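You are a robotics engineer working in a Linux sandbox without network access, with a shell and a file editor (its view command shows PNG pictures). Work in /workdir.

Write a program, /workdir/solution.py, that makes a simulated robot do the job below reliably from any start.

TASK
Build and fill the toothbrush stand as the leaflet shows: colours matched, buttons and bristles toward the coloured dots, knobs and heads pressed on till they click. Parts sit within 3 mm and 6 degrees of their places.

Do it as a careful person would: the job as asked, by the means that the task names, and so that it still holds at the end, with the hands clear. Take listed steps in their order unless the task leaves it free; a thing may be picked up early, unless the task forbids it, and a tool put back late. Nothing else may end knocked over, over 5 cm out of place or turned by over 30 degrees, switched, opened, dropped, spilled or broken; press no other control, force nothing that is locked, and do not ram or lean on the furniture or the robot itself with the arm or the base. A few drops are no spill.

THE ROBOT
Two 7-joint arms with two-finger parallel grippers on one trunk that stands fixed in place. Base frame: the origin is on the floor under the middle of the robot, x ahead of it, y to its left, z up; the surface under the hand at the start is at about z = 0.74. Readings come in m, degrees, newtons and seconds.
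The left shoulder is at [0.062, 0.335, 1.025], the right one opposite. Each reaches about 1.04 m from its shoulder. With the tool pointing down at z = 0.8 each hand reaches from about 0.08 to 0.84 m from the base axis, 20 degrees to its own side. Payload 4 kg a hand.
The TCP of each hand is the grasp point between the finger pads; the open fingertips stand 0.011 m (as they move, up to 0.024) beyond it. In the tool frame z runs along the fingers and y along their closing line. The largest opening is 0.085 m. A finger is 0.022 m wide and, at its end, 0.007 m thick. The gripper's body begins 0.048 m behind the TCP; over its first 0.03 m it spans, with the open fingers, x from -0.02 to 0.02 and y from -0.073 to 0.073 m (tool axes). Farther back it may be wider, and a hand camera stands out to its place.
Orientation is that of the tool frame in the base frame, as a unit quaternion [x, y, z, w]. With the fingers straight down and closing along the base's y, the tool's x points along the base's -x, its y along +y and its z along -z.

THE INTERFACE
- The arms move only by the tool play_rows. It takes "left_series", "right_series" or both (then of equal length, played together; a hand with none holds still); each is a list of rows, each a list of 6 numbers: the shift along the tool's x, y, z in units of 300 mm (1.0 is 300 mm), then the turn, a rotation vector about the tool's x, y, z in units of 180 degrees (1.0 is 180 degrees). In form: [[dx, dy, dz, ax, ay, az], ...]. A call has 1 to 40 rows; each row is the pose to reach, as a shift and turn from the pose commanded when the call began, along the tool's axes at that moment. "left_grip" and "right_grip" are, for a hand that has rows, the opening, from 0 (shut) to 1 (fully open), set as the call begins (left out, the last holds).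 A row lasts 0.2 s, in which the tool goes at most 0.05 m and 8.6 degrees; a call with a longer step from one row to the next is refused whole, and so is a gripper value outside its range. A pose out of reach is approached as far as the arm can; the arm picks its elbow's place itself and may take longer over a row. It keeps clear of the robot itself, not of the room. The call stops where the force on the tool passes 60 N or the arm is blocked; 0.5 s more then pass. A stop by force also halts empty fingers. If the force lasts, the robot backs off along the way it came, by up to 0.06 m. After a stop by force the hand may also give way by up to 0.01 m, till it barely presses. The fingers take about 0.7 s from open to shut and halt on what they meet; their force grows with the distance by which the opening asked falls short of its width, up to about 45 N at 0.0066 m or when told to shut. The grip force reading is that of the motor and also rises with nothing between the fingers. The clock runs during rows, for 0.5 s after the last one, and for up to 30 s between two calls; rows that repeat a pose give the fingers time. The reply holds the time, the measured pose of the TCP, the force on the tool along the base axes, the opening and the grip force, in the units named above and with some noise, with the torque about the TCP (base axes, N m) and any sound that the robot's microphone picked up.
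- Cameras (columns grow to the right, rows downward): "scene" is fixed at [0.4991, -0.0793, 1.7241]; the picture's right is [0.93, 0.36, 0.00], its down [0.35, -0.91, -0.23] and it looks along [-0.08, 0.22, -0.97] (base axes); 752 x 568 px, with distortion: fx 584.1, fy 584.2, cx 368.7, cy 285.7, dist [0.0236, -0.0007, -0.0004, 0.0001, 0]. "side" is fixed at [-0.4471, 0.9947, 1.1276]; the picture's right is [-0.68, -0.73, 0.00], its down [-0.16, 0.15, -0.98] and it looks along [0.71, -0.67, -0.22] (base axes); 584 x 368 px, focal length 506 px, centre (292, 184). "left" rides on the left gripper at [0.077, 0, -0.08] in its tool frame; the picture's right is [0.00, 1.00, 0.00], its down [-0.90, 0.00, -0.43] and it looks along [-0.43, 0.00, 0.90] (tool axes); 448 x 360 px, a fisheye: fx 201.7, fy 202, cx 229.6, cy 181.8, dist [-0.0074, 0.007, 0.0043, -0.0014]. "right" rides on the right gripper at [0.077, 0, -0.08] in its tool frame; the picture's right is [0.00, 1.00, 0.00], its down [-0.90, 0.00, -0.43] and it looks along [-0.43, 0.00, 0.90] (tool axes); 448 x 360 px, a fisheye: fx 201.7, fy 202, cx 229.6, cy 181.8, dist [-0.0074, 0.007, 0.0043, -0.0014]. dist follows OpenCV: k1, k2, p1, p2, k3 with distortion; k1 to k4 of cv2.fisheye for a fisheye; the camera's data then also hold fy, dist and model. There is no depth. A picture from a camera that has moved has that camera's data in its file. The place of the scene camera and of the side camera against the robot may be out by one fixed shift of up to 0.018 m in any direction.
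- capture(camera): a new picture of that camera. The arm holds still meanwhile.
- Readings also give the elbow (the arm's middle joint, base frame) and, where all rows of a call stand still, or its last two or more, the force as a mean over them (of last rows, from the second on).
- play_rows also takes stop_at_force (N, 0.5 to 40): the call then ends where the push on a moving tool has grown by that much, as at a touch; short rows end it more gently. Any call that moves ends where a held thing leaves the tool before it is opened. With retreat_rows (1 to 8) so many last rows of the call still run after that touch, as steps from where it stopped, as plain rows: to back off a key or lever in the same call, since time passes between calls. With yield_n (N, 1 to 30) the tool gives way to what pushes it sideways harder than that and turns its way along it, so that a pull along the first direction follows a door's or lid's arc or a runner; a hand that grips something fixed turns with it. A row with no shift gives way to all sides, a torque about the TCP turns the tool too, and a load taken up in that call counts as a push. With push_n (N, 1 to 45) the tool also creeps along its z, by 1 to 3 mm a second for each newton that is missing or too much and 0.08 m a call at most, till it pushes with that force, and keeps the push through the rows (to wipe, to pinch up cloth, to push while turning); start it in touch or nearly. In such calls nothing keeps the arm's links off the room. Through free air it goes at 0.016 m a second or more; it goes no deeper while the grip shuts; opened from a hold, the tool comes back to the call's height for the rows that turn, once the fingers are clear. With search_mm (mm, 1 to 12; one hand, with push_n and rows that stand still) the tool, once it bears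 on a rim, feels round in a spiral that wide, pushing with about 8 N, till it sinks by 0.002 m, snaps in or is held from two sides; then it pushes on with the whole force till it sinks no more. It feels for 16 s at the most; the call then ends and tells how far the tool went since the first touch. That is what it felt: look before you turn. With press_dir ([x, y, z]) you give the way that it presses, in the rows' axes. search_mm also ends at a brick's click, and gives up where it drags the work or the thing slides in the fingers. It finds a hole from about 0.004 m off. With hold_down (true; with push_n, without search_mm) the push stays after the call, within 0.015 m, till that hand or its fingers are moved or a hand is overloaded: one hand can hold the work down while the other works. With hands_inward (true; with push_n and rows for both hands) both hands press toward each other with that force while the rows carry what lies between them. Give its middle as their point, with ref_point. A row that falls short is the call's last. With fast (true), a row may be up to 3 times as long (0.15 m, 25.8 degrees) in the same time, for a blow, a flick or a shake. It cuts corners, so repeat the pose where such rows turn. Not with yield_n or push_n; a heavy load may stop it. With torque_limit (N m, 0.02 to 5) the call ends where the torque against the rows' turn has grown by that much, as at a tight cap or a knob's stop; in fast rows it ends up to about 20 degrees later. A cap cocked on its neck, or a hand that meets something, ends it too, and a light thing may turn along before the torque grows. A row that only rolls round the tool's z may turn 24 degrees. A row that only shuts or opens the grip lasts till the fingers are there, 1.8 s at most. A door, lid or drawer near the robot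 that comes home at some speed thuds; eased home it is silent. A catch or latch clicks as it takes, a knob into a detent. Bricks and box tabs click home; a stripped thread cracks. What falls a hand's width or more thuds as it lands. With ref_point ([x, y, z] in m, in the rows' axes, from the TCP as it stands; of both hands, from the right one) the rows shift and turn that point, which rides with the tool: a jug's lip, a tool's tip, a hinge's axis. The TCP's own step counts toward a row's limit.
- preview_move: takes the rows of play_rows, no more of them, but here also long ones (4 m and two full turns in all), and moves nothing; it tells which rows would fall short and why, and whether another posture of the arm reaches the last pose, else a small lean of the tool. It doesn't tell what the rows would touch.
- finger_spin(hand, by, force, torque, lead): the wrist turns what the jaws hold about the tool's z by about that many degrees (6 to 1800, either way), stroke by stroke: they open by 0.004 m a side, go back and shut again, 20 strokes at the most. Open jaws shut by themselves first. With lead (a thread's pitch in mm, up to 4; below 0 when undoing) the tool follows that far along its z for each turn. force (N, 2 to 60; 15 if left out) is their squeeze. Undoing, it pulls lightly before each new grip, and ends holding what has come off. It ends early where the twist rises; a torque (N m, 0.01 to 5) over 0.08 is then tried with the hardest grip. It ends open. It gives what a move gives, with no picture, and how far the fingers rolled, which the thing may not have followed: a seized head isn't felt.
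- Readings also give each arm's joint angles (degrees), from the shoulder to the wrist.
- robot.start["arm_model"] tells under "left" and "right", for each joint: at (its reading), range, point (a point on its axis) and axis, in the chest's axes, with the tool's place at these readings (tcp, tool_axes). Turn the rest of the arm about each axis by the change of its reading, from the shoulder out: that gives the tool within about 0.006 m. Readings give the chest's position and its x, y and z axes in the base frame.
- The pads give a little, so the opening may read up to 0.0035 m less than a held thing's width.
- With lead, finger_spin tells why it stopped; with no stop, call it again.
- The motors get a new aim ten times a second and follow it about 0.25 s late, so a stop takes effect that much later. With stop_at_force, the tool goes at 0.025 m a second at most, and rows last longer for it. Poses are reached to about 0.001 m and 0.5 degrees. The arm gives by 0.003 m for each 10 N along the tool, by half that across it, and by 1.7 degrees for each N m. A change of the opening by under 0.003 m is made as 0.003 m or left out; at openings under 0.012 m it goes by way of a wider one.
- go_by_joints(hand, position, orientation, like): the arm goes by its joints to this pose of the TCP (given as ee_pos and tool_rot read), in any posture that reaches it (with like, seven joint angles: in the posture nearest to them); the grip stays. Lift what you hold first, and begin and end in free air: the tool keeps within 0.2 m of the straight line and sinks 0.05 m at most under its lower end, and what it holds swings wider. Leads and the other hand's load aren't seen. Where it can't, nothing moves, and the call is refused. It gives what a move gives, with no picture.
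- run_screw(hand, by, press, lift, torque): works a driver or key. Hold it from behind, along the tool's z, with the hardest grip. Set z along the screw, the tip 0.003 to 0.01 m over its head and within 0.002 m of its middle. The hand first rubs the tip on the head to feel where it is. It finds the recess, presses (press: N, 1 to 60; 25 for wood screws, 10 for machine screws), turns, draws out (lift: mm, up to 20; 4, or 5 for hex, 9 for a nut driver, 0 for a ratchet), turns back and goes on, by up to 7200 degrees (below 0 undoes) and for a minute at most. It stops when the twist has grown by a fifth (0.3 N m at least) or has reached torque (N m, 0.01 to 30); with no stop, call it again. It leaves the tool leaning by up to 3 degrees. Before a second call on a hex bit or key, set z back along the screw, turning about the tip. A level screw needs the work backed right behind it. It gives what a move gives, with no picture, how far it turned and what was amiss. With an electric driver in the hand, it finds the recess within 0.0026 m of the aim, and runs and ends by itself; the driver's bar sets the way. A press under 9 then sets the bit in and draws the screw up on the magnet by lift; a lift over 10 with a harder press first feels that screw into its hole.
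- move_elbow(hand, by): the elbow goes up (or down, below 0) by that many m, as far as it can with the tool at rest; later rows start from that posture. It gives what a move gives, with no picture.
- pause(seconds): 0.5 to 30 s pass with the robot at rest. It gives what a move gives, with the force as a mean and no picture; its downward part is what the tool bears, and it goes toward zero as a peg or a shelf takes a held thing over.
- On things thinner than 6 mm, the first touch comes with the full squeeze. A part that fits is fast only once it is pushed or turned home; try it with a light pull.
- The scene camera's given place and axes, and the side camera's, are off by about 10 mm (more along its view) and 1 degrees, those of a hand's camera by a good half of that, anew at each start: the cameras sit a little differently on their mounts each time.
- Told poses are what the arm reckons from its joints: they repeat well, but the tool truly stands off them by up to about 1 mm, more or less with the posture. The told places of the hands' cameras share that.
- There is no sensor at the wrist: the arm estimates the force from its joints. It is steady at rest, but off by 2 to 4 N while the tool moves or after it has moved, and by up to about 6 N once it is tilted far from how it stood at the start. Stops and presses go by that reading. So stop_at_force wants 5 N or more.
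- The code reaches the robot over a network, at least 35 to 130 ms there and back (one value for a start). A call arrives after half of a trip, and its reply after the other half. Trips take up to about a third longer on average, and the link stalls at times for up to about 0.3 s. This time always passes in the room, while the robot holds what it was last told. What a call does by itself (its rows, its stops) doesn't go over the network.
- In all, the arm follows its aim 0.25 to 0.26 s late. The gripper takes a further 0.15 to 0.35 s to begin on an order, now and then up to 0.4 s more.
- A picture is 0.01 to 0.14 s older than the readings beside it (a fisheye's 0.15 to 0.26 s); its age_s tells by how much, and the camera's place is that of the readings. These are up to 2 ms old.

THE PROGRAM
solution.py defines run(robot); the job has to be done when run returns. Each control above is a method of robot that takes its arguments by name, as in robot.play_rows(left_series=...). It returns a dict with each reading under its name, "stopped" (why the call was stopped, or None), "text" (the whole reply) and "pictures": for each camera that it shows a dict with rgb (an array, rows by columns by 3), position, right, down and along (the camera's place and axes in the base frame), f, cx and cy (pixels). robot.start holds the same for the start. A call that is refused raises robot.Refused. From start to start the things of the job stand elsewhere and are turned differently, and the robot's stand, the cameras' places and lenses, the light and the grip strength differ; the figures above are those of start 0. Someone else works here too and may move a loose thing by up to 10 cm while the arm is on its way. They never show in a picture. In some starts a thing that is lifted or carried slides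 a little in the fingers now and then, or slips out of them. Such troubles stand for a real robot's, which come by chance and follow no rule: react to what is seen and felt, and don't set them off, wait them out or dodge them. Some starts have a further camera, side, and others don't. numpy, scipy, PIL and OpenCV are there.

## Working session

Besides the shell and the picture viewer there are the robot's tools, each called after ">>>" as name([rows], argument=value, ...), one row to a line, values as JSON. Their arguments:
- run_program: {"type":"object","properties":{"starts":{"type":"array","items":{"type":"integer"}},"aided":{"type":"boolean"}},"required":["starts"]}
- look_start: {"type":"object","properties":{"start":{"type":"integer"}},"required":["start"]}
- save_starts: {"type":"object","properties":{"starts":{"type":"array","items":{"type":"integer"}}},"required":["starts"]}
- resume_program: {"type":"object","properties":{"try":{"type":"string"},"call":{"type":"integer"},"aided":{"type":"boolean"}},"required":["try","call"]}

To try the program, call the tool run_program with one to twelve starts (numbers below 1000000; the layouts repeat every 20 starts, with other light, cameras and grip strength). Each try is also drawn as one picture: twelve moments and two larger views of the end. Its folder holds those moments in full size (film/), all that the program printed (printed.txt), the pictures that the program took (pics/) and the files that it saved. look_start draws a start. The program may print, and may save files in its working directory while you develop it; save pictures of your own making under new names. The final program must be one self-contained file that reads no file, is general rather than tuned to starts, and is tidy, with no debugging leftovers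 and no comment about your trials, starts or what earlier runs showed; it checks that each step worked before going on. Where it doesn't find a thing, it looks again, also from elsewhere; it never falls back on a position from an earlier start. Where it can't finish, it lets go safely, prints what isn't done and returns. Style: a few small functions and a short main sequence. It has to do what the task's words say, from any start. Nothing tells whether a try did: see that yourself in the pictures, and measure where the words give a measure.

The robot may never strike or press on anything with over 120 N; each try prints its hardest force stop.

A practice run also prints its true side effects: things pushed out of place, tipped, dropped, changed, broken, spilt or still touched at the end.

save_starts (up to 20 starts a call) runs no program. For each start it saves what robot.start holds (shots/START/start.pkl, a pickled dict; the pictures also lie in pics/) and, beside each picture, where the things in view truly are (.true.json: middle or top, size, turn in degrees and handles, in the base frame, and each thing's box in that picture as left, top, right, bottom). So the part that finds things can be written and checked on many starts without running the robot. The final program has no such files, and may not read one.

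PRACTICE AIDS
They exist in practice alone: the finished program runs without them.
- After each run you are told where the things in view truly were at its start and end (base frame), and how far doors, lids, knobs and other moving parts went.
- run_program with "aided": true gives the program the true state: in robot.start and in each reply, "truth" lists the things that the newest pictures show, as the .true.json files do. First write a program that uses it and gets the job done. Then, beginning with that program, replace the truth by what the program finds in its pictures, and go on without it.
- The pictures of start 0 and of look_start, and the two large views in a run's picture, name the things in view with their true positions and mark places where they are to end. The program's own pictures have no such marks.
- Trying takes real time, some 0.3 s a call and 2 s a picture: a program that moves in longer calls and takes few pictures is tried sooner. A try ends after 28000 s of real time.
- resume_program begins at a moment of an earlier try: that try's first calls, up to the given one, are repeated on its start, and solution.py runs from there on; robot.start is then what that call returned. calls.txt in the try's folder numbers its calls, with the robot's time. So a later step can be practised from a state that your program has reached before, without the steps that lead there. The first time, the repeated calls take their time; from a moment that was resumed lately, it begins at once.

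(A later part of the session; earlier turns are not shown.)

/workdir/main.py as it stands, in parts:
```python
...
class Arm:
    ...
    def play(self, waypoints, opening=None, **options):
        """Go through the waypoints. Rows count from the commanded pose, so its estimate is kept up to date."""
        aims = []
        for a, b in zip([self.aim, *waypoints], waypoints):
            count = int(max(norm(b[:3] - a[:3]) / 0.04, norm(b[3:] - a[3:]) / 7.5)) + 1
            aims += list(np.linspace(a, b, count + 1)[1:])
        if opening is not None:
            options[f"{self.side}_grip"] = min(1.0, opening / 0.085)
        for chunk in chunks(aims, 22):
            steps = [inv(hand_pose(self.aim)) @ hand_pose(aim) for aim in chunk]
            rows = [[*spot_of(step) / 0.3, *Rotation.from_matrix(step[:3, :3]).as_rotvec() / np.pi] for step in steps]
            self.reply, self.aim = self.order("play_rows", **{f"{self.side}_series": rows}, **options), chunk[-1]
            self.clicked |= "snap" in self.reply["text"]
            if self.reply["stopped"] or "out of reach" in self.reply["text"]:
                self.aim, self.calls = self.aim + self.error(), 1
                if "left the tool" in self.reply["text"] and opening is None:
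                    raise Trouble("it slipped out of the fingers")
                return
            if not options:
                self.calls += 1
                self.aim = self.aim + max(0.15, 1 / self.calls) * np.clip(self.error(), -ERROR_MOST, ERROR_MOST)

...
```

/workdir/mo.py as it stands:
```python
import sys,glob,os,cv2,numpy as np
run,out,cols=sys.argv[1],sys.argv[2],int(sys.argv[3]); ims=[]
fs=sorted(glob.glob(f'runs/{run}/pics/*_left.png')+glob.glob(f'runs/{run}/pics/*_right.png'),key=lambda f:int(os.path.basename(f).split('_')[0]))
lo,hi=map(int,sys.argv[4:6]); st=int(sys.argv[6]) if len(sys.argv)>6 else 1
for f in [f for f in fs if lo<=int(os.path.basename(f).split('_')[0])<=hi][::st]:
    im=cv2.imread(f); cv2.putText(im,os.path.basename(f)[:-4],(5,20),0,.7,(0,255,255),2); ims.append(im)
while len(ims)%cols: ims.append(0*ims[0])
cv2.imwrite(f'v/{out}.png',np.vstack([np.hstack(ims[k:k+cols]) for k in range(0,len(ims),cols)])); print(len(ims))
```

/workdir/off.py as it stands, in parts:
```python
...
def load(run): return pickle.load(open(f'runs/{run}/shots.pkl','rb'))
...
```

```bash
cd /workdir && cat src/f_bench.py
```

```text
# ------------------------------------------------------------------ the bench

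# Places to look from: the first on the table, the others from the base and toward the arm's own side.
FIRST_LOOKS = ((0.45, 0.05), (0.4, 0.15), (0.55, -0.05), (0.56, 0.22))
CLOSE_LOOKS = ((0.01, 0, 0.96, 0, -5), (0.05, -0.06, 0.875, 0, -10), (0.04, 0.06, 0.875, 15, 0),
               (0.03, 0.05, 0.875, 70, 0), (-0.01, 0.03, 0.875, 130, 0), (0.02, 0, 0.875, 10, -25),
               (0, 0, 1.06, 0, -10))
WIDE_LOOKS = ((0.1, 0.1, 1.08, 0, -10), (-0.05, 0.2, 1.08, 0, 0), (-0.05, 0.38, 1.08, 0, 0), (0.11, 0.35, 1.08, 0, -5))
OTHER_LOOKS = ((-0.1, 0.03, 1.06, 90), (-0.08, 0.3, 1.06, 120), (0.1, 0.48, 1.06, 90), (0.12, 0.2, 1.08, 70))
SEARCH_ORDER = ("handle", "head", "rail", "post", "cup", "beaker", "timer", "tube", "knob")

WORK_AREA, SAFE_AREA = (0.29, 0.62), (0.215, 0.52)  # half the depth and width: to search in, and to put things in
SIGHT = np.linspace([0.077, 0, -0.08], [0.02, 0, -0.007], 10)  # from the camera toward the pads

Plan = namedtuple("Plan", "arm yaw lean grip turn")


class Bench:
    """What is known of the things on the table, and the arms that work there."""

    def __init__(self, robot):
        self.arms = [Arm(robot, side) for side in ("left", "right")]
        copies = {"cup": COLOURS, "handle": COLOURS, "head": COLOURS, "post": [None] * 2, "knob": [None] * 2}
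        self.parts = [Part(name, colour) for name in KINDS for colour in copies.get(name, [None])]
        self.active, self.base, self.stations = self.arms[0], None, None
        self.leaflet, self.racks = [], []

    def named(self, *names):
        return [part for part in self.parts if part.name in names]

    def table(self):
        return self.base[2, 3] - BASE_HEIGHT

    def middle(self):
        return spot_of(self.base) + [0.06, 0, 0]

    def outside(self, spots):
        """How far these spots are from the area that keeps clear of the table's edges."""
        return norm(np.maximum(abs(spots - self.middle())[..., :2] - SAFE_AREA, 0), axis=-1)

    def call(self, arm):
        """Make room for this arm, or straighten its posture where its elbow has swung aside."""
        if self.active is not arm or abs(arm.reading("joint angles")[2]) > 45:
            self.active.park()
        self.active = arm

    def tops(self, but=None, racks=True):
        """Points on all that stands on the table."""
        parts = [part.bulk() for part in self.parts if part is not but and part.pose is not None]
        return np.vstack([apply(self.base, BASE_TOP), *self.leaflet, *parts, *self.racks * racks])

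    def hover(self, arm, hand, least=TABLE):
        """Stand safely above a pose."""
        tops, aim = self.tops(), arm.aim_for(hand)
        aim[2] = max(headroom(aim[None], tops, 0.03)[0], least)
        arm.travel(hand_pose(arm.within_reach(aim)), tops)

    def tour(self, arm, looks):
        self.call(arm)
        arm.rise(HIGH)
        arm.grip(0.085)
        x, y, _ = spot_of(self.base)
        return [arm.look_from(x + dx, y + arm.sign * dy, *rest) for dx, dy, *rest in looks]

    def find_base(self, arm):
        """Find the base by its dots; returns its rough pose."""
        self.call(arm)
        arm.rise(HIGH)
        for x, y in FIRST_LOOKS:
            base = base_in(arm.look_from(x, arm.sign * y, 1.08, 0, -5), [x, arm.sign * y])
            if base is not None:
                return base
        raise Trouble("the base is not found")

    def measure_base(self, arm):
        """Measure the base from close by, and with it this arm's camera."""
        for again in range(3):
            if again or self.base is None:
                self.base = self.find_base(arm)
            views = self.tour(arm, CLOSE_LOOKS)
            measured = calibrate(views, self.base)
            if measured is not None:
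                arm.mount, self.base = measured
                arm.border = arm.sign * self.base[1, 3] + WORK_AREA[1]
                self.stations = read_stations(views, self.base)
                return
        raise Trouble("the base does not match its pictures")

    def follow_base(self, view, held=(), guess=None):
        """Measure anew where the stand is; returns whether the picture shows it there."""
        placed = [part for part in self.parts if part.placed]
        bodies = [*held, *(part.bulk() for part in placed)]
        marks = BASE_MARKS[view.shows(view.project(posed(BASE_MARKS, self.base)[0]), bodies) > 0]
        for rail in (part for part in placed if part.name == "rail"):
            points, tangents = posed(rail.body(None), inv(self.base) @ rail.pose)
            marks = np.vstack([marks, np.hstack([points / MM, tangents])])
        base, support = fit_pose([view], lambda eye: marks, self.base if guess is None else guess,
                                 (1.5, 1.5, 0.1, 0.02, 0.02, 0.3), reaches=(4, 2, 1.5))
        if support > 0.45:
            for part in placed:
                part.pose = base @ inv(self.base) @ part.pose
            self.base = base
        return support > 0.45

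    def free_spots(self, part, middle, half, racks=False):
        """Where the part may be on the free table round a spot; in its rack too, unless racks count as in the way."""
        spots = grid([*middle[:2], self.table() + part.kind.rest * MM * (not racks)], half, 0.004)
        spots = spots[(abs(spots - self.middle())[:, :2] < WORK_AREA).all(1)]
        room = cKDTree(self.tops(part, racks)[:, :2]).query(spots[:, :2])[0]
        return spots[room > np.clip(0.7 * part.kind.steps[0][0], 8, 14) * MM]

    def search(self, part, views, middle, half):
        """Look round a spot for a lost part. It may stand, lie or lean on the table or on wood, but not be in them."""
        def nearby(*groups):
            spots = np.vstack([group + shift for group in groups for shift in grid([0, 0, 0], 0.0025, 0.005)])
            return spots[(abs(spots[:, :2] - middle[:2]) < half).all(1)]

        def sunk(pose):
            core = apply(pose, np.outer(np.linspace(0.15, 0.85, 6), part.length * MM * UP))
            x, y, z = (wood[:, None] - core).T
            in_wood = (np.hypot(x, y) < 0.004) & (z > 0.002) & (z < 0.04)
            return tilt_of(pose) < 180 and (core[:, 2].min() < TABLE or in_wood.any())

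        others = [other for other in self.parts if other is not part and other.pose is not None]
        misleading = [other.bulk() for other in others if other.length > 30 or other.colour == (part.colour or "")]
        for view in views:
            view.free = view.free_of(misleading)
        rails = [other.bulk() for other in others if other.name == "rail"]
        wood = nearby(apply(self.base, BASE_TOP), *self.racks, *rails)
        seats = nearby(*(spot_of(self.goal(other)) for other in self.parts))
        stands = np.vstack([self.free_spots(part, middle, half), wood, seats])
        rests = np.vstack([self.free_spots(part, middle, half, True), wood]) + 0.004 * UP
        down = [choice for choice in fallen(views, part, fallen_guesses(views, part, rests)) if not sunk(choice[1])]
        return likeliest([*standing(views, part, stands, rise=4), *down])

    def look_round(self, part, spot):
        """Look for a lost part from three sides of a spot, and then from closer by."""
        views = []
        for height, away, half, yaws in ((HIGH, 0.11, 0.2, (70, 180, 290)), (TABLE + 0.2, 0.05, 0.11, (260, 150, 50))):
            arm = max(self.arms, key=lambda arm: arm.sign * spot[1] + 0.2 * (arm is self.active))
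            self.call(arm)
            arm.rise(HIGH)
            arm.grip(0.085)
            for yaw in bearing(spot - arm.shoulder) + arm.sign * np.array(yaws):
                x, y, _ = apply(upright(spot, yaw), np.array([-away, 0, 0]))
                self.hover(arm, hand_pose([x, y, 0, yaw, 0, 0]), height)
                views.append(arm.look())
            part.pose = self.search(part, views, spot, half)
            spot = spot if part.pose is None else spot_of(part.pivot(part.pose))
        self.call(arm)

    def seek(self, part):
        """Look over the whole table for a lost part, and then closely at what may be it."""
        for looks in (WIDE_LOOKS, OTHER_LOOKS):
            for arm in sorted(self.arms, key=lambda arm: arm is not self.active):
                guess = self.search(part, self.tour(arm, looks), self.middle(), WORK_AREA)
                if guess is not None:
                    self.look_round(part, spot_of(part.pivot(guess)))
                if part.pose is not None:
                    return
        raise Lost("it is not found")

    def survey(self):
        """Find the base, the leaflet and the parts, and give each part its site."""
        for arm in self.arms:
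            arm.park()
        views = []
        for arm in self.arms:
            self.measure_base(arm)
            views += self.tour(arm, WIDE_LOOKS)
        leaflet = find_leaflet(views, self.base)
        if leaflet is not None:
            sheet = [on_leaflet(share, y) for share in np.linspace(0, 1, 21) for y in range(-210, 211, 12)]
            self.leaflet = [apply(leaflet, np.array(sheet) * MM)]
        for part in sorted(self.parts, key=lambda part: SEARCH_ORDER.index(part.name)):
            part.pose = likeliest(choice for tile in grid(self.middle(), np.subtract(WORK_AREA, 0.1), 0.2)
                                  for choice in standing(views, part, self.free_spots(part, tile, 0.104)))
        for part in self.parts:
            part.site = (BACK_X, self.stations.get(part.colour, 0))
            if part.name in FRONT_POCKETS:
                part.site = (FRONT_X, FRONT_POCKETS[part.name][0])
        for name in ("post", "knob"):
            pair = sorted(self.named(name), key=lambda part: 0 if part.pose is None else -part.pose[1, 3])
            for part, y in zip(pair, POST_SITES):
                part.site = (BACK_X, y)
        for part in sorted(self.parts, key=lambda part: part.pose is None):
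            if part.pose is None:
                with suppress(Lost):
                    self.seek(part)
            if part.kind.rack and part.pose is not None and not tilt_of(part.pose):
                top = spot_of(part.pose) + (part.kind.rack - part.kind.rest) * MM * UP
                self.racks.append(grid(top, (0.02, 0.024), 0.01))

    def goal(self, part):
        return self.base @ upright(np.array([*part.site, part.kind.seat]) * MM)

    def hands(self, part, pose, fallen):
        """For each grip that can be had, the hand's pose; it points down, its fingertips clear of what is below."""
        half, tops, hands = part.opening / MM / 2 + 4, self.tops(part), {}
        lowest = np.array([(101, 0, -78), *itertools.product((-11, 0, 11), (-half, half), [23])]) * MM
        for grip in part.grips(fallen):
            hand = pose @ part.grip(*grip)
            if hand[2, 2] < -0.63 and abs(hand[2, 1]) < (0.3 if lies(pose) else 0.45):
                points = apply(hand, lowest)
                under = norm(points[:, None, :2] - tops[:, :2], axis=2) < (0.009 if tilt_of(pose) else 0)
                lift = max(0, *(np.where(under, tops[:, 2], self.table()).max(1) + 0.002 - points[:, 2]))
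                tips = points[1:, 2].reshape(3, 2).min(0).mean() + lift
                if lift < 0.003 or tilt_of(pose) and tips < apply(pose, grip[2] * MM * UP)[2] + 0.002:
                    hands[grip] = raised(hand, lift)
        return hands

    def strains(self, part, pose, hands, opening, watch=False):
        """For each arm and each of these hands, how awkward it is to be at the part and, if asked, to watch it."""
        tops, ground, middle = self.tops(part), pose[2, 3] * (not tilt_of(pose)), apply(pose, part.kind.pinch * MM * UP)
        height = headroom(middle[None], tops, (part.kind.pinch + part.kind.depth) * MM if opening else 0.03)[0]
        away = norm(tops[:, :2] - middle[:2], axis=1)
        near = tops[(away > 0.008) & (away < 0.17 + np.maximum(tops[:, 2] - middle[2], 0))]
        columns = np.vstack([near - drop * UP for drop in np.arange(0, 0.25, 0.012)])
        columns = columns[columns[:, 2] > max(ground + 0.012 if ground > TABLE + 0.006 else TABLE, middle[2] - 0.04)]
        screen = cKDTree(columns)
        return {(arm, *angles): arm.strain(hand, opening, columns, height)
                + 2 * (watch and screen.query(apply(hand, SIGHT))[0].min() < 0.012)
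                for arm in self.arms for angles, hand in hands.items()}

    def plan(self, part, source, spare=None):
        """The easiest way for one hand to take the part to its place, or to a spare one; or None."""
        def cost(arm, yaw, lean, height, end):
            odd = abs(height - part.length / 2) / 60 if fallen else (lean / 22) ** 2 + 6 * (yaw not in part.kind.grips)
            tried = sum(1 / (1 + abs(wrap(yaw - old.yaw)) / 40 + abs(lean - old.lean) / 12)
                        for old in part.tried if old.arm is arm)
            return (picks[arm, yaw, lean, height] + puts[arm, end, lean, height] + odd + tried
                    + abs(wrap(end - yaw)) / 900 + 0.2 * (arm is not self.active))

        fallen, goal = tilt_of(source) > 0, self.goal(part) if spare is None else spare
        if fallen and spare is None:
            return None
        hands, ends = self.hands(part, source, fallen), self.hands(part, goal, fallen)
        picks = self.strains(part, source, hands, part.opening, watch=True)
        puts = self.strains(part, goal, ends, part.opening)
        ways = [(arm, yaw, lean, height, end) for (arm, yaw, lean, height), pick in picks.items() if pick < np.inf
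                for end, *same in ends if same == [lean, height] and puts[arm, end, lean, height] < np.inf
                and (fallen or (end - yaw) % part.kind.period == 0)]
        if not ways:
            return None
        arm, yaw, lean, height, end = min(ways, key=lambda way: cost(*way))
        return Plan(arm, yaw, lean, inv(source) @ hands[yaw, lean, height], end - yaw)

    def spare_place(self, part):
        """A free place on the table from which the part gets on, more upright if it has fallen; or None."""
        spots = grid([max(0.44, self.base[0, 3] - 0.03), 0, self.table()], (0.12, 0.44), 0.04)
        spots = spots[self.outside(spots) == 0]
        others, tilt = cKDTree(self.tops(part)[:, :2]), tilt_of(part.pose)
        spots = spots[peaks(spots, others.query(spots[:, :2])[0], 8, 0.1)]
        lying = [(90, heading) for heading in (230, 50, 270, 90, 180, 0)]
        stances = [(0, 0)] * (tilt < 180) + lying * (tilt > 0) + [(180, 0)] * (tilt > 90)
        for (tilt, heading), spot in itertools.product(stances, spots):
            place = upright(spot) @ part.stance(tilt, heading * np.sign(spot[1]))
            onward = upright(spot) if tilt else None
            if (others.query(part.bulk(place)[:, :2])[0].min() > 0.035 and norm(spot - part.bulk().mean(0)) > 0.06
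                    and (tilt_of(part.pose) == 180 or self.plan(part, place, onward))
                    and self.plan(part, part.pose, place)):
                return place
        return None

    def free_pushes(self, part):
        """The pushes that bring the part farther from all else and no nearer to the table's edges, the best first."""
        def gaps(push):
            return others.query((part.bulk() + push)[:, :2])[0]

        def safe(push):
            return self.outside(part.bulk().mean(0) + push) <= self.outside(part.bulk().mean(0))

        def free(push):
            return all((gaps(share * push) < 0.006).sum() <= (gaps(0) < 0.006).sum() + 2
                       for share in np.linspace(0, 1, 8))

        others, long = cKDTree(self.tops(part)[:, :2]), tilt_of(part.pose) == 90 or part.name == "rail"
        ways = [(part.pivot(part.pose) @ upright(yaw=yaw))[:3, 0] for yaw in range(0, 360, 90 if long else 30)]
        pushes = [length * way for way in ways for length in (0.03, 0.06, 0.1, 0.15)]
        pushes = [push for push in pushes if gaps(push).min() > gaps(0).min() + 0.005 and safe(push) and free(push)]
        return sorted(pushes, key=lambda push: 0.1 * norm(push) - min(gaps(push).min(), 0.06))

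    def way_out(self, part):
        """The arm, the hand's pose and the push by which shut fingertips bring the part into the open; or None."""
        tops, bulk = self.tops(part), part.bulk()
        for push, aside, gap in itertools.product(self.free_pushes(part)[:8], (0, 0.007, -0.007), (0.016, 0.008)):
            tip = bulk.mean(0) - unit(push) * (np.ptp(bulk @ unit(push)) / 2 + gap) + aside * np.cross(unit(push), UP)
            track = cKDTree(np.linspace(tip, tip + push)[:, :2])
            tip[2] = tops[track.query(tops[:, :2])[0] < 0.013, 2].max(initial=TABLE) + 0.003
            hands = {(yaw, lean): hand_pose([*tip + 2e-4 * abs(lean) * UP, yaw, lean, 0]) @ upright(-0.024 * UP)
                     for yaw in ANY[::2] for lean in LEANS[1::2] if tip[2] < bulk[:, 2].max() - 0.003}
            starts = self.strains(part, part.pose, hands, 0)
            pushed = {key: upright(push) @ hand for key, hand in hands.items()}
            ends = self.strains(part, upright(push) @ part.pose, pushed, 0)
            costs = {key: starts[key] + ends[key] + (key[2] / 22) ** 2 for key in starts}
            if min(costs.values(), default=np.inf) < np.inf:
                arm, yaw, lean = min(costs, key=costs.get)
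                return arm, hands[yaw, lean], push
        return None
```

```bash
cd /workdir && ls runs/048_start160/pics/*.png | sed 's/.*\///' | tr '\n' ' ' | cut -c1-2500; echo; python - <<'E'
import json,glob,os
for f in sorted(glob.glob('runs/048_start160/pics/*.json'),key=lambda f:int(os.path.basename(f).split('_')[0])):
    n=int(os.path.basename(f).split('_')[0])
    d=json.load(open(f))
    if 'true' in f: continue
    if 75<n<125: print(os.path.basename(f),[round(x,3) for x in d['position']],[round(x,2) for x in d['along']], d.get('time',d.get('clock','')))
E
grep -c capture runs/048_start160/calls.txt; awk '/capture/{n++; if($1>330 && $1<530) printf "%d:%s(%s) ", n,$1,$2}' runs/048_start160/calls.txt
```

```text
000_left.png 000_right.png 000_scene.png 000_side.png 010_left.png 016_left.png 019_left.png 023_left.png 026_left.png 030_left.png 034_left.png 037_left.png 043_left.png 047_left.png 050_left.png 054_left.png 063_right.png 066_right.png 070_right.png 073_right.png 077_right.png 081_right.png 084_right.png 090_right.png 094_right.png 097_right.png 1002_right.png 100_right.png 1023_right.png 1030_left.png 1036_left.png 1041_left.png 1047_left.png 1051_left.png 1057_left.png 1062_left.png 1068_left.png 1076_right.png 1083_right.png 1089_right.png 1095_right.png 109_left.png 117_left.png 122_left.png 128_left.png 133_left.png 141_left.png 146_left.png 152_left.png 158_left.png 166_left.png 170_left.png 177_left.png 181_left.png 189_left.png 194_left.png 200_left.png 206_left.png 212_left.png 217_left.png 227_left.png 233_left.png 241_left.png 246_left.png 257_left.png 264_right.png 271_right.png 276_right.png 282_right.png 286_right.png 294_right.png 302_right.png 306_right.png 309_right.png 314_right.png 317_right.png 320_right.png 330_left.png 338_left.png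 342_left.png 363_left.png 367_left.png 374_left.png 383_left.png 386_left.png 389_left.png 398_left.png 401_left.png 404_left.png 417_right.png 428_right.png 437_right.png 440_right.png 443_right.png 449_right.png 452_right.png 455_right.png 459_right.png 469_right.png 477_right.png 480_right.png 483_right.png 488_right.png 491_right.png 495_right.png 499_right.png 510_right.png 521_right.png 526_right.png 529_right.png 532_right.png 537_right.png 540_right.png 544_right.png 552_right.png 561_right.png 571_right.png 574_right.png 577_right.png 582_right.png 585_right.png 588_right.png 594_right.png 604_right.png 613_right.png 616_right.png 620_right.png 625_right.png 628_right.png 631_right.png 637_left.png 644_left.png 649_left.png 675_left.png 679_left.png 685_left.png 689_left.png 712_left.png 718_left.png 724_left.png 731_left.png 734_left.png 737_left.png 742_left.png 746_left.png 749_left.png 756_left.png 765_left.png 777_right.png 780_right.png 783_right.png 788_right.png 791_right.png 794_right.png 799_right.png 805_right.png 812_right.png 819_right.png 826_left.png 832_left.png 836_left.png 846_left.png 850_left.png 856_left.png 860_left.png 867_left.png 871_left.png 877_left.png 881_left.png 889_left.png 894_left.png 900_left.png 904_left.png 914_left.png 918_left.png 924_left.png 928_left.png 950_left.png 954_left.png 960_left.png 964_left.png 985_left.png 991_right.png 997_right.png 

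077_right.json [0.458, 0.179, 0.955] [-0.28, -0.33, -0.9] 
081_right.json [0.336, 0.167, 0.915] [0.76, -0.13, -0.64] 
084_right.json [0.329, 0.149, 1.125] [0.58, -0.0, -0.81] 
090_right.json [0.429, 0.049, 1.145] [0.58, -0.0, -0.81] 
094_right.json [0.292, -0.051, 1.159] [0.43, -0.0, -0.9] 
097_right.json [0.292, -0.229, 1.16] [0.43, -0.01, -0.9] 
100_right.json [0.445, -0.195, 1.153] [0.51, -0.04, -0.86] 
109_left.json [0.34, 0.583, 0.969] [-0.39, -0.39, -0.84] 
117_left.json [0.34, 0.584, 0.846] [-0.39, -0.39, -0.83] 
122_left.json [0.518, 0.188, 0.906] [-0.39, -0.39, -0.83] 
180
65:334(538.2) 66:342(553.8) 67:345(559.5) 68:348(565.2) 69:356(587.0) 70:359(592.3) 71:362(597.6) 72:374(624.5) 73:384(643.3) 74:393(660.9) 75:396(666.6) 76:399(672.3) 77:404(678.1) 78:407(683.4) 79:410(688.7) 80:414(699.8) 81:423(715.1) 82:431(727.5) 83:434(733.3) 84:437(739.0) 85:442(745.0) 86:445(750.4) 87:448(755.7) 88:452(764.2) 89:463(785.6) 90:473(804.1) 91:478(811.8) 92:481(817.5) 93:484(823.2) 94:489(829.1) 95:492(834.4) 96:495(839.7) 97:503(861.0) 98:512(877.2) 99:521(894.0) 100:524(899.7) 101:527(905.4) 
```

View /workdir/runs/048_start160/film/07_840s.png

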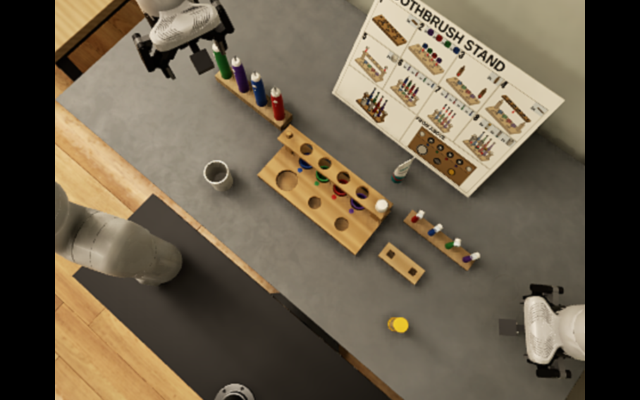

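```bash
cd /workdir && python - <<'E'
import json,glob,os
fs=[f for f in sorted(glob.glob('runs/048_start160/pics/*.json'),key=lambda f:int(os.path.basename(f).split('_')[0])) if 'true' not in f and not os.path.basename(f).startswith('000')]
caps=[l.split() for l in open('runs/048_start160/calls.txt') if 'capture' in l]
for f,c in zip(fs,caps):
    n=int(os.path.basename(f).split('_')[0])
    d=json.load(open(f))
    if 370<n<800: print(c[0],c[1],os.path.basename(f),[round(x,3) for x in d['position']],[round(x,2) for x in d['along']])
E
sed -n '520,640p' runs/048_start160/calls.txt | tr '\n' ';' | sed 's/play_rows/P/g; s/ s / /g'
```

```text
334 538.2 374_left.json [0.333, -0.026, 0.852] [-0.22, -0.37, -0.9]
342 553.8 383_left.json [0.179, -0.043, 1.14] [0.39, 0.18, -0.9]
345 559.5 386_left.json [0.479, -0.1, 1.14] [-0.3, 0.31, -0.9]
348 565.2 389_left.json [0.431, 0.203, 1.139] [-0.19, -0.39, -0.9]
356 587.0 398_left.json [0.424, 0.091, 1.019] [-0.37, -0.22, -0.9]
359 592.3 401_left.json [0.337, -0.098, 1.019] [-0.07, 0.42, -0.9]
362 597.6 404_left.json [0.188, 0.027, 1.019] [0.43, -0.0, -0.9]
374 624.5 417_right.json [0.302, 0.037, 1.01] [0.24, -0.24, -0.94]
384 643.3 428_right.json [0.442, -0.338, 0.822] [-0.6, 0.72, -0.34]
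393 660.9 437_right.json [0.26, -0.094, 1.139] [0.24, -0.36, -0.9]
396 666.6 440_right.json [0.547, -0.199, 1.139] [-0.42, -0.11, -0.9]
399 672.3 443_right.json [0.351, -0.434, 1.14] [0.03, 0.43, -0.9]
404 678.1 449_right.json [0.413, -0.359, 1.02] [-0.19, 0.39, -0.9]
407 683.4 452_right.json [0.447, -0.154, 1.02] [-0.3, -0.31, -0.9]
410 688.7 455_right.json [0.254, -0.174, 1.02] [0.35, -0.24, -0.9]
414 699.8 459_right.json [0.317, -0.19, 0.984] [0.22, -0.31, -0.93]
423 715.1 469_right.json [0.398, -0.309, 0.911] [0.23, -0.27, -0.94]
431 727.5 477_right.json [0.4, -0.187, 1.139] [0.11, -0.42, -0.9]
434 733.3 480_right.json [0.633, -0.384, 1.139] [-0.43, 0.03, -0.9]
437 739.0 483_right.json [0.366, -0.525, 1.139] [0.19, 0.39, -0.9]
442 745.0 488_right.json [0.454, -0.486, 1.02] [-0.04, 0.43, -0.9]
445 750.4 491_right.json [0.556, -0.305, 1.019] [-0.39, -0.19, -0.9]
448 755.7 495_right.json [0.366, -0.256, 1.019] [0.25, -0.35, -0.9]
452 764.2 499_right.json [0.365, -0.26, 0.909] [0.51, -0.77, -0.39]
463 785.6 510_right.json [0.364, -0.261, 0.835] [0.51, -0.77, -0.39]
473 804.1 521_right.json [0.364, -0.26, 0.909] [0.51, -0.77, -0.38]
478 811.8 526_right.json [0.4, -0.186, 1.14] [0.11, -0.42, -0.9]
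481 817.5 529_right.json [0.633, -0.385, 1.14] [-0.43, 0.04, -0.9]
484 823.2 532_right.json [0.367, -0.526, 1.14] [0.19, 0.39, -0.9]
489 829.1 537_right.json [0.459, -0.482, 1.02] [-0.05, 0.42, -0.9]
492 834.4 540_right.json [0.559, -0.298, 1.02] [-0.39, -0.19, -0.9]
495 839.7 544_right.json [0.369, -0.253, 1.02] [0.25, -0.35, -0.9]
503 861.0 552_right.json [0.49, -0.4, 0.988] [-0.24, 0.22, -0.95]
512 877.2 561_right.json [0.362, -0.129, 0.911] [-0.23, 0.27, -0.94]
521 894.0 571_right.json [0.162, -0.001, 1.139] [0.38, -0.2, -0.9]
524 899.7 574_right.json [0.465, 0.038, 1.139] [-0.32, -0.29, -0.9]
527 905.4 577_right.json [0.397, -0.261, 1.139] [-0.16, 0.4, -0.9]
532 911.3 582_right.json [0.415, -0.16, 1.02] [-0.35, 0.25, -0.9]
535 916.6 585_right.json [0.348, 0.037, 1.02] [-0.12, -0.42, -0.9]
538 922.0 588_right.json [0.188, -0.072, 1.02] [0.43, -0.05, -0.9]
543 938.7 594_right.json [0.323, -0.045, 1.006] [0.06, -0.46, -0.89]
553 957.3 604_right.json [0.471, -0.308, 0.821] [-0.82, 0.47, -0.34]
562 973.4 613_right.json [0.248, -0.091, 1.139] [0.26, -0.34, -0.9]
565 979.1 616_right.json [0.54, -0.187, 1.139] [-0.42, -0.12, -0.9]
568 984.9 620_right.json [0.349, -0.427, 1.14] [0.03, 0.43, -0.9]
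573 990.8 625_right.json [0.415, -0.354, 1.02] [-0.2, 0.38, -0.9]
576 996.1 628_right.json [0.445, -0.148, 1.02] [-0.29, -0.31, -0.9]
579 1001.4 631_right.json [0.251, -0.171, 1.019] [0.36, -0.24, -0.9]
585 1013.9 637_left.json [0.345, -0.285, 1.001] [0.04, 0.15, -0.99]
592 1025.3 644_left.json [0.346, -0.286, 0.87] [0.04, 0.16, -0.99]
597 1034.3 649_left.json [0.442, 0.232, 1.024] [0.04, 0.16, -0.99]
622 1061.3 675_left.json [0.443, 0.233, 1.044] [0.04, 0.16, -0.99]
626 1066.7 679_left.json [0.382, 0.259, 1.027] [0.41, 0.11, -0.91]
632 1075.5 685_left.json [0.381, 0.258, 0.95] [0.42, 0.11, -0.9]
636 1079.8 689_left.json [0.381, 0.258, 1.003] [0.42, 0.11, -0.9]
658 1103.1 712_left.json [0.381, 0.258, 1.027] [0.41, 0.11, -0.9]
664 1112.7 718_left.json [0.471, 0.284, 1.027] [0.16, 0.4, -0.9]
670 1121.6 724_left.json [0.474, 0.282, 0.946] [0.15, 0.4, -0.9]
677 1129.9 731_left.json [0.447, 0.175, 1.139] [0.12, 0.41, -0.9]
680 1135.6 734_left.json [0.688, 0.364, 1.139] [-0.43, -0.02, -0.9]
683 1141.3 737_left.json [0.428, 0.527, 1.139] [0.17, -0.39, -0.9]
688 1147.4 742_left.json [0.481, 0.482, 1.026] [-0.05, -0.43, -0.9]
691 1152.7 746_left.json [0.581, 0.299, 1.027] [-0.39, 0.19, -0.9]
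694 1158.0 749_left.json [0.391, 0.254, 1.022] [0.26, 0.34, -0.9]
701 1174.2 756_left.json [0.553, 0.379, 1.001] [-0.66, -0.17, -0.73]
710 1190.1 765_left.json [0.422, -0.135, 0.988] [-0.47, -0.81, -0.34]
721 1220.4 777_right.json [0.248, -0.091, 1.14] [0.26, -0.35, -0.9]
724 1226.1 780_right.json [0.54, -0.187, 1.139] [-0.41, -0.12, -0.9]
727 1231.8 783_right.json [0.35, -0.427, 1.14] [0.02, 0.43, -0.9]
732 1237.2 788_right.json [0.415, -0.357, 1.024] [-0.19, 0.38, -0.9]
735 1242.5 791_right.json [0.447, -0.152, 1.024] [-0.3, -0.31, -0.9]
738 1247.8 794_right.json [0.254, -0.172, 1.023] [0.36, -0.24, -0.9]
743 1259.9 799_right.json [0.389, -0.313, 1.024] [-0.17, 0.39, -0.9]
520 893.9 pause;521 894.0 capture;522 898.6 P;523 899.6 pause;524 899.7 capture;525 904.3 P;526 905.3 pause;527 905.4 capture;528 907.3 P;529 908.0 P;530 910.2 P;531 911.3 pause;532 911.3 capture;533 915.5 P;534 916.6 pause;535 916.6 capture;536 920.8 P;537 921.9 pause;538 922.0 capture;539 931.0 P;540 936.1 P;541 937.5 P;542 938.7 pause;543 938.7 capture;544 940.2 P;545 941.0 P;546 942.1 P;547 945.3 P;548 948.5 P;549 950.0 P;550 953.2 P;551 956.1 P;552 957.2 pause;553 957.3 capture;554 958.2 P;555 960.9 P;556 962.2 P;557 964.5 P;558 965.9 P;559 969.1 P;560 972.2 P;561 973.3 pause;562 973.4 capture;563 978.0 P;564 979.1 pause;565 979.1 capture;566 983.7 P;567 984.8 pause;568 984.9 capture;569 986.7 P;570 987.5 P;571 989.6 P;572 990.7 pause;573 990.8 capture;574 995.0 P;575 996.0 pause;576 996.1 capture;577 1000.3 P;578 1001.3 pause;579 1001.4 capture;580 1004.8 P;581 1006.5 go_by_joints;582 1011.4 P;583 1012.7 P;584 1013.8 pause;585 1013.9 capture;586 1015.7 P;587 1016.5 P;588 1017.6 P;589 1021.0 P;590 1024.2 P;591 1025.2 pause;592 1025.3 capture;593 1026.9 P;594 1030.5 P;595 1033.2 P;596 1034.3 pause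;597 1034.3 capture;598 1036.0 P;599 1038.7 P;600 1039.4 P;601 1040.2 P;602 1040.9 P;603 1041.9 P;604 1043.1 P;605 1043.9 P;606 1044.6 P;607 1046.2 P;608 1048.5 P;609 1049.3 P;610 1050.0 P;611 1050.8 P;612 1051.6 P;613 1052.3 P;614 1053.1 P;615 1053.8 P;616 1054.6 P;617 1055.4 P;618 1057.0 P;619 1058.8 P;620 1060.2 P;621 1061.2 pause;622 1061.3 capture;623 1064.8 P;624 1065.5 P;625 1066.6 pause;626 1066.7 capture;627 1068.5 P;628 1069.4 P;629 1070.6 P;630 1074.4 P;631 1075.4 pause;632 1075.5 capture;633 1077.4 P;634 1078.7 P;635 1079.8 pause;636 1079.8 capture;637 1080.8 P;638 1083.5 P;639 1084.3 P;640 1085.1 P;
```

```bash
cd /workdir && cp solution.py main_048.py && cat > solution.py <<'E'
def run(robot):
    for k, v in robot.start.items():
        if k not in ("pictures", "arm_model"):
            print(k, v)
    robot.capture(camera="scene")
    try:
        robot.capture(camera="side")
    except Exception as e:
        print(e)
E
```

```text
(no output)
```

>>> resume_program(try="048_start160", call=459)

```text
start 160: the program ran to its end; ended at 779 s after 2 calls; force stops 0; side effects: tb knob1 is still touched; picture: runs/049_start160/film.png
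truly, at the start (base frame, m): square post middle [0.405, -0.059, 0.796], turned -90.0 degrees; square post middle [0.405, -0.121, 0.796], turned -90.0 degrees; brush rail middle [0.301, 0.118, 0.745], turned -85.0 degrees; blue drip cup middle [0.549, 0.169, 0.751], turned 57.0 degrees; blue toothbrush handle middle [0.5, 0.413, 0.824], turned -78.0 degrees; green drip cup middle [0.572, 0.322, 0.751], turned -92.0 degrees; green toothbrush handle middle [0.5, 0.529, 0.824], turned -115.0 degrees; red drip cup middle [0.274, 0.52, 0.751], turned -83.0 degrees; red toothbrush handle middle [0.5, 0.355, 0.824], turned -60.0 degrees; purple drip cup middle [0.355, 0.447, 0.751], turned 120.0 degrees; purple toothbrush handle middle [0.5, 0.471, 0.824], turned -98.0 degrees; rinsing beaker middle [0.29, 0.356, 0.776], turned 15.0 degrees; mint toothpaste middle [0.564, 0.04, 0.795], turned -20.0 degrees; sand timer middle [0.289, -0.158, 0.78], turned 139.0 degrees; post knob middle [0.567, -0.126, 0.75], turned -75.0 degrees; post knob middle [0.293, -0.093, 0.75], turned 110.0 degrees
truly, at the end (base frame, m): square post middle [0.454, 0.278, 0.8], turned -90.0 degrees; square post middle [0.454, 0.022, 0.8], turned -180.0 degrees; brush rail middle [0.454, 0.15, 0.835], turned -90.0 degrees; blue drip cup middle [0.454, 0.227, 0.759], turned 57.0 degrees; blue toothbrush handle middle [0.5, 0.413, 0.824], turned -78.0 degrees; green drip cup middle [0.453, 0.177, 0.759], turned -137.0 degrees; green toothbrush handle middle [0.5, 0.529, 0.824], turned -115.0 degrees; red drip cup middle [0.454, 0.124, 0.759], turned -83.0 degrees; red toothbrush handle middle [0.5, 0.355, 0.824], turned -60.0 degrees; purple drip cup middle [0.454, 0.071, 0.759], turned 150.0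 degrees; purple toothbrush handle middle [0.5, 0.471, 0.824], turned -98.0 degrees; rinsing beaker middle [0.29, 0.356, 0.776], turned 15.0 degrees; mint toothpaste middle [0.564, 0.04, 0.795], turned -20.0 degrees; sand timer middle [0.289, -0.158, 0.78], turned 139.0 degrees; post knob middle [0.454, 0.022, 0.851], turned -92.0 degrees; post knob middle [0.394, -0.302, 0.878], turned 57.0 degrees
stopped None
text clock: 778.4
left_ee_pos: [0.38, 0.4001, 1.1004]
left_tool_rot: [-0.573, 0.82, -0.002, -0.002]
left_wrist_force: [-0.4, -0.5, 1.1]
left_wrist_torque: [0.12, 0.01, -0.01]
left_width: 0.0853
left_grasp_force: 0.0
left_joint angles: [-20.8, 2.5, -8.4, 94.1, 0.1, 83.7, 122.5]
left_elbow: [0.074, 0.341, 1.445]
right_ee_pos: [0.4008, -0.3024, 0.902]
right_tool_rot: [0.4, 0.911, -0.062, -0.078]
right_wrist_force: [1.7, -0.2, 0.7]
right_wrist_torque: [0.07, 0.23, 0.1]
right_width: 0.0255
right_grasp_force: 45.2
right_joint angles: [-24.3, 30.0, -43.4, 106.8, 21.9, 64.2, 103.5]
right_elbow: [0.245, -0.422, 1.391]
right joints allow a turn about the tool's z of: [360.0, -120.0]
chest position: [-0.0001, 0.0001, 1.0248]
chest axes: [[1.0, 0.0, 0.0], [0.0, 1.0, 0.0], [0.0, 0.0, 1.0]]
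clock 778.4
left_ee_pos [0.38, 0.4001, 1.1004]
left_tool_rot [-0.573, 0.82, -0.002, -0.002]
left_wrist_force [-0.4, -0.5, 1.1]
left_wrist_torque [0.12, 0.01, -0.01]
left_width 0.0853
left_grasp_force 0.0
left_joint angles [-20.8, 2.5, -8.4, 94.1, 0.1, 83.7, 122.5]
left_elbow [0.074, 0.341, 1.445]
right_ee_pos [0.4008, -0.3024, 0.902]
right_tool_rot [0.4, 0.911, -0.062, -0.078]
right_wrist_force [1.7, -0.2, 0.7]
right_wrist_torque [0.07, 0.23, 0.1]
right_width 0.0255
right_grasp_force 45.2
right_joint angles [-24.3, 30.0, -43.4, 106.8, 21.9, 64.2, 103.5]
right_elbow [0.245, -0.422, 1.391]
right joints allow a turn about the tool's z of [360.0, -120.0]
chest position [-0.0001, 0.0001, 1.0248]
chest axes [[1.0, 0.0, 0.0], [0.0, 1.0, 0.0], [0.0, 0.0, 1.0]]
```

```bash
cd /workdir && cp main.py solution.py && ls runs | tail -2
```

```text
048_start161
049_start160
```

```bash
cd /workdir && cat > probe.py <<'E'
def run(robot):
    print(robot.start["text"])
    robot.capture(camera="scene")
    try:
        robot.capture(camera="side")
    except Exception as e:
        print(e)
E
cp probe.py solution.py
```

```text
(no output)
```

>>> resume_program(try="048_start160", call=460)

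```text
start 160: the program ran to its end; ended at 781 s after 2 calls; force stops 0; side effects: tb knob1 is still touched; picture: runs/050_start160/film.png
truly, at the start (base frame, m): square post middle [0.405, -0.059, 0.796], turned -90.0 degrees; square post middle [0.405, -0.121, 0.796], turned -90.0 degrees; brush rail middle [0.301, 0.118, 0.745], turned -85.0 degrees; blue drip cup middle [0.549, 0.169, 0.751], turned 57.0 degrees; blue toothbrush handle middle [0.5, 0.413, 0.824], turned -78.0 degrees; green drip cup middle [0.572, 0.322, 0.751], turned -92.0 degrees; green toothbrush handle middle [0.5, 0.529, 0.824], turned -115.0 degrees; red drip cup middle [0.274, 0.52, 0.751], turned -83.0 degrees; red toothbrush handle middle [0.5, 0.355, 0.824], turned -60.0 degrees; purple drip cup middle [0.355, 0.447, 0.751], turned 120.0 degrees; purple toothbrush handle middle [0.5, 0.471, 0.824], turned -98.0 degrees; rinsing beaker middle [0.29, 0.356, 0.776], turned 15.0 degrees; mint toothpaste middle [0.564, 0.04, 0.795], turned -20.0 degrees; sand timer middle [0.289, -0.158, 0.78], turned 139.0 degrees; post knob middle [0.567, -0.126, 0.75], turned -75.0 degrees; post knob middle [0.293, -0.093, 0.75], turned 110.0 degrees
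truly, at the end (base frame, m): square post middle [0.454, 0.278, 0.8], turned -90.0 degrees; square post middle [0.454, 0.022, 0.8], turned -180.0 degrees; brush rail middle [0.454, 0.15, 0.835], turned -90.0 degrees; blue drip cup middle [0.454, 0.227, 0.759], turned 57.0 degrees; blue toothbrush handle middle [0.5, 0.413, 0.824], turned -78.0 degrees; green drip cup middle [0.453, 0.177, 0.759], turned -137.0 degrees; green toothbrush handle middle [0.5, 0.529, 0.824], turned -115.0 degrees; red drip cup middle [0.454, 0.124, 0.759], turned -83.0 degrees; red toothbrush handle middle [0.5, 0.355, 0.824], turned -60.0 degrees; purple drip cup middle [0.454, 0.071, 0.759], turned 150.0 degrees; purple toothbrush handle middle [0.5, 0.471, 0.824], turned -98.0 degrees; rinsing beaker middle [0.29, 0.356, 0.776], turned 15.0 degrees; mint toothpaste middle [0.564, 0.04, 0.795], turned -20.0 degrees; sand timer middle [0.289, -0.158, 0.78], turned 139.0 degrees; post knob middle [0.454, 0.022, 0.851], turned -92.0 degrees; post knob middle [0.364, -0.244, 0.891], turned 52.0 degrees
clock: 780.9
left_ee_pos: [0.3797, 0.4018, 1.1003]
left_tool_rot: [-0.573, 0.82, -0.002, -0.002]
left_wrist_force: [0.9, -1.3, 0.9]
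left_wrist_torque: [0.43, 0.21, 0.02]
left_width: 0.0853
left_grasp_force: 0.0
left_joint angles: [-20.8, 2.5, -8.3, 94.0, 0.2, 83.7, 122.5]
left_elbow: [0.074, 0.341, 1.445]
right_ee_pos: [0.3748, -0.2585, 0.909]
right_tool_rot: [0.435, 0.834, 0.145, -0.307]
right_wrist_force: [0.1, 0.0, 1.4]
right_wrist_torque: [-0.13, -0.03, 0.01]
right_width: 0.0255
right_grasp_force: 45.2
right_joint angles: [-43.2, 44.5, -50.7, 102.9, 0.0, 69.1, 119.9]
right_elbow: [0.267, -0.535, 1.329]
right joints allow a turn about the tool's z of: [360.0, -130.0]
the right upper arm leant on something, up to 80 N
chest position: [-0.0001, 0.0009, 1.0248]
chest axes: [[1.0, 0.0, 0.0004], [0.0, 1.0, -0.0012], [-0.0004, 0.0012, 1.0]]
hardest press of base, trunk or arm so far: 79 N
stops so far: 1
stopped in row 8 (right hand): the arm was blocked (upper arm on something outside); the commanded pose is now the measured one
```

```bash
cd /workdir && cp main.py solution.py && ls runs/050_start160/pics | tail
```

```text
510_scene.json
510_scene.png
511_side.json
511_side.png
```

View /workdir/runs/050_start160/pics/511_side.png

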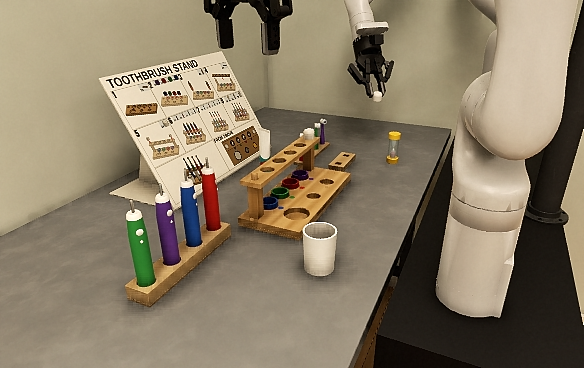

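View /workdir/runs/050_start160/pics/510_scene.png

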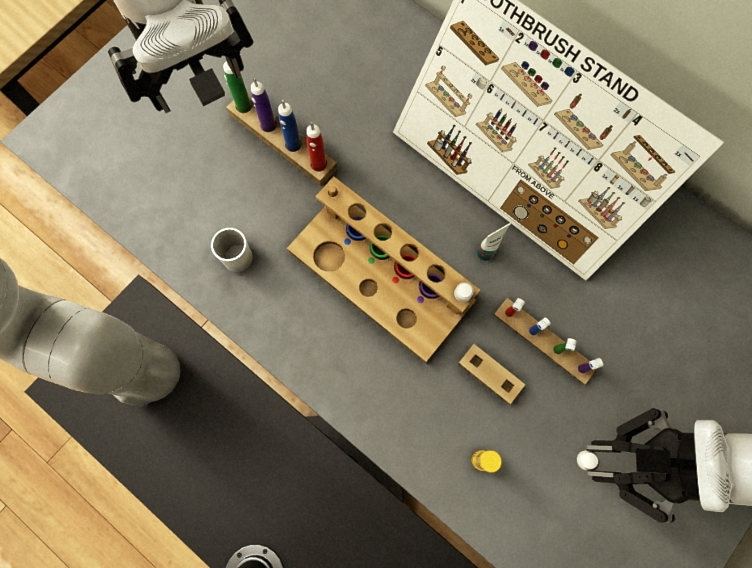

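```bash
cd /workdir && grep -l "leant\|hardest press" runs/*/log.txt 2>/dev/null | head -30; grep -h "leant" runs/*/log.txt | cut -c1-250 | head -20; cat wrap.py | head -60; python mo.py 048_start160 m160 3 477 495 
```

```text
runs/023_start20/log.txt
runs/030_start47/log.txt
runs/035_start80/log.txt
runs/035_start81/log.txt
runs/039_start94/log.txt
 353  561     r play  [ 335.7 -391.6  948.2] F [0.  1.9 1. ] w54.7 g50 q3467 [-17. 110.  74. 144.] ['the right forearm leant on something, up to 72 N', 'stops so far: 1', 'stopped in row 11 (right hand): the arm was blocked']
 354  566     r play {'stop_at_force': 7} [ 336.6 -391.2  854.2] F [0.8 1.7 1.3] w54.7 g50 q3467 [-16. 116.  57. 148.] ['the right forearm leant on something, up to 6 N', 'stops so far: 1']
 777 1348     r play  [ 323.2 -379.7 1058.4] F [-0.4  2.2 -0.2] w85.2 g0 q3467 [ 39. 124.  72. -33.] ['the right upper arm leant on something, up to 74 N', 'hardest press of base, trunk or arm so far: 73 N', 'stops so far: 1', 'stopped in row 3 (righ
1620 2813     r play  [ 315.9 -357.1 1059.8] F [-2.1  0.5  0.1] w84.9 g0 q3467 [ 20. 133.  75. -90.] ['the right upper arm leant on something, up to 25 N', 'stops so far: 1', 'stopped in row 13 (right hand): the arm was blocked (upper arm on somethin
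1707 2956     l play {'stop_at_force': 7} [ 293.5 -168.5  773.4] F [ 0.1 -1.7 -0.5] w73.1 g0 q3467 [ 28. 126. -29. -31.] ['the left forearm leant on something, up to 14 N']
 190  292     r play  [ 484.3 -443.4  784.1] F [ 2.1  2.4 -1.2] w25.7 g46 q3467 [-48. 141. -38.  44.] ['the right upper arm leant on something, up to 32 N']
 191  295     r play {'stop_at_force': 7} [ 487.2 -451.1  775.3] F [ 0.4  3.  -3. ] w25.7 g46 q3467 [-45. 141. -40.  44.] ['the right upper arm leant on something, up to 126 N', 'hardest press of base, trunk or arm so far: 125 N', 'stops so far: 1', 
 192  295     r play  [ 484.7 -441.8  779.6] F [ 2.2  3.3 -1.2] w25.7 g46 q3467 [-46. 141. -38.  42.] ['the right upper arm leant on something, up to 35 N', 'hardest press of base, trunk or arm so far: 125 N', 'stops so far: 1']
 193  298     r play {'stop_at_force': 7} [ 487.8 -449.7  767.7] F [ 1.2  1.8 -2.3] w25.7 g45 q3467 [-44. 140. -41.  42.] ['the right upper arm leant on something, up to 120 N', 'hardest press of base, trunk or arm so far: 125 N', 'stops so far: 2', 
 194  300     r play {'right_grip': 0.518} [ 486.7 -450.1  768.7] F [ 1.7  3.2 -0.9] w44.3 g0 q3467 [-44. 141. -41.  42.] ['the right upper arm leant on something, up to 42 N', 'hardest press of base, trunk or arm so far: 125 N', 'stops so far: 2']
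 195  303     r play  [ 487.9 -451.1 1058.8] F [ 2.1  2.5 -3.8] w44.3 g0 q3467 [-95. 122.  20.  26.] ['the right upper arm leant on something, up to 32 N', 'hardest press of base, trunk or arm so far: 125 N', 'stops so far: 2']
import sys; sys.path.insert(0,'/workdir')
from dev import run
6
```

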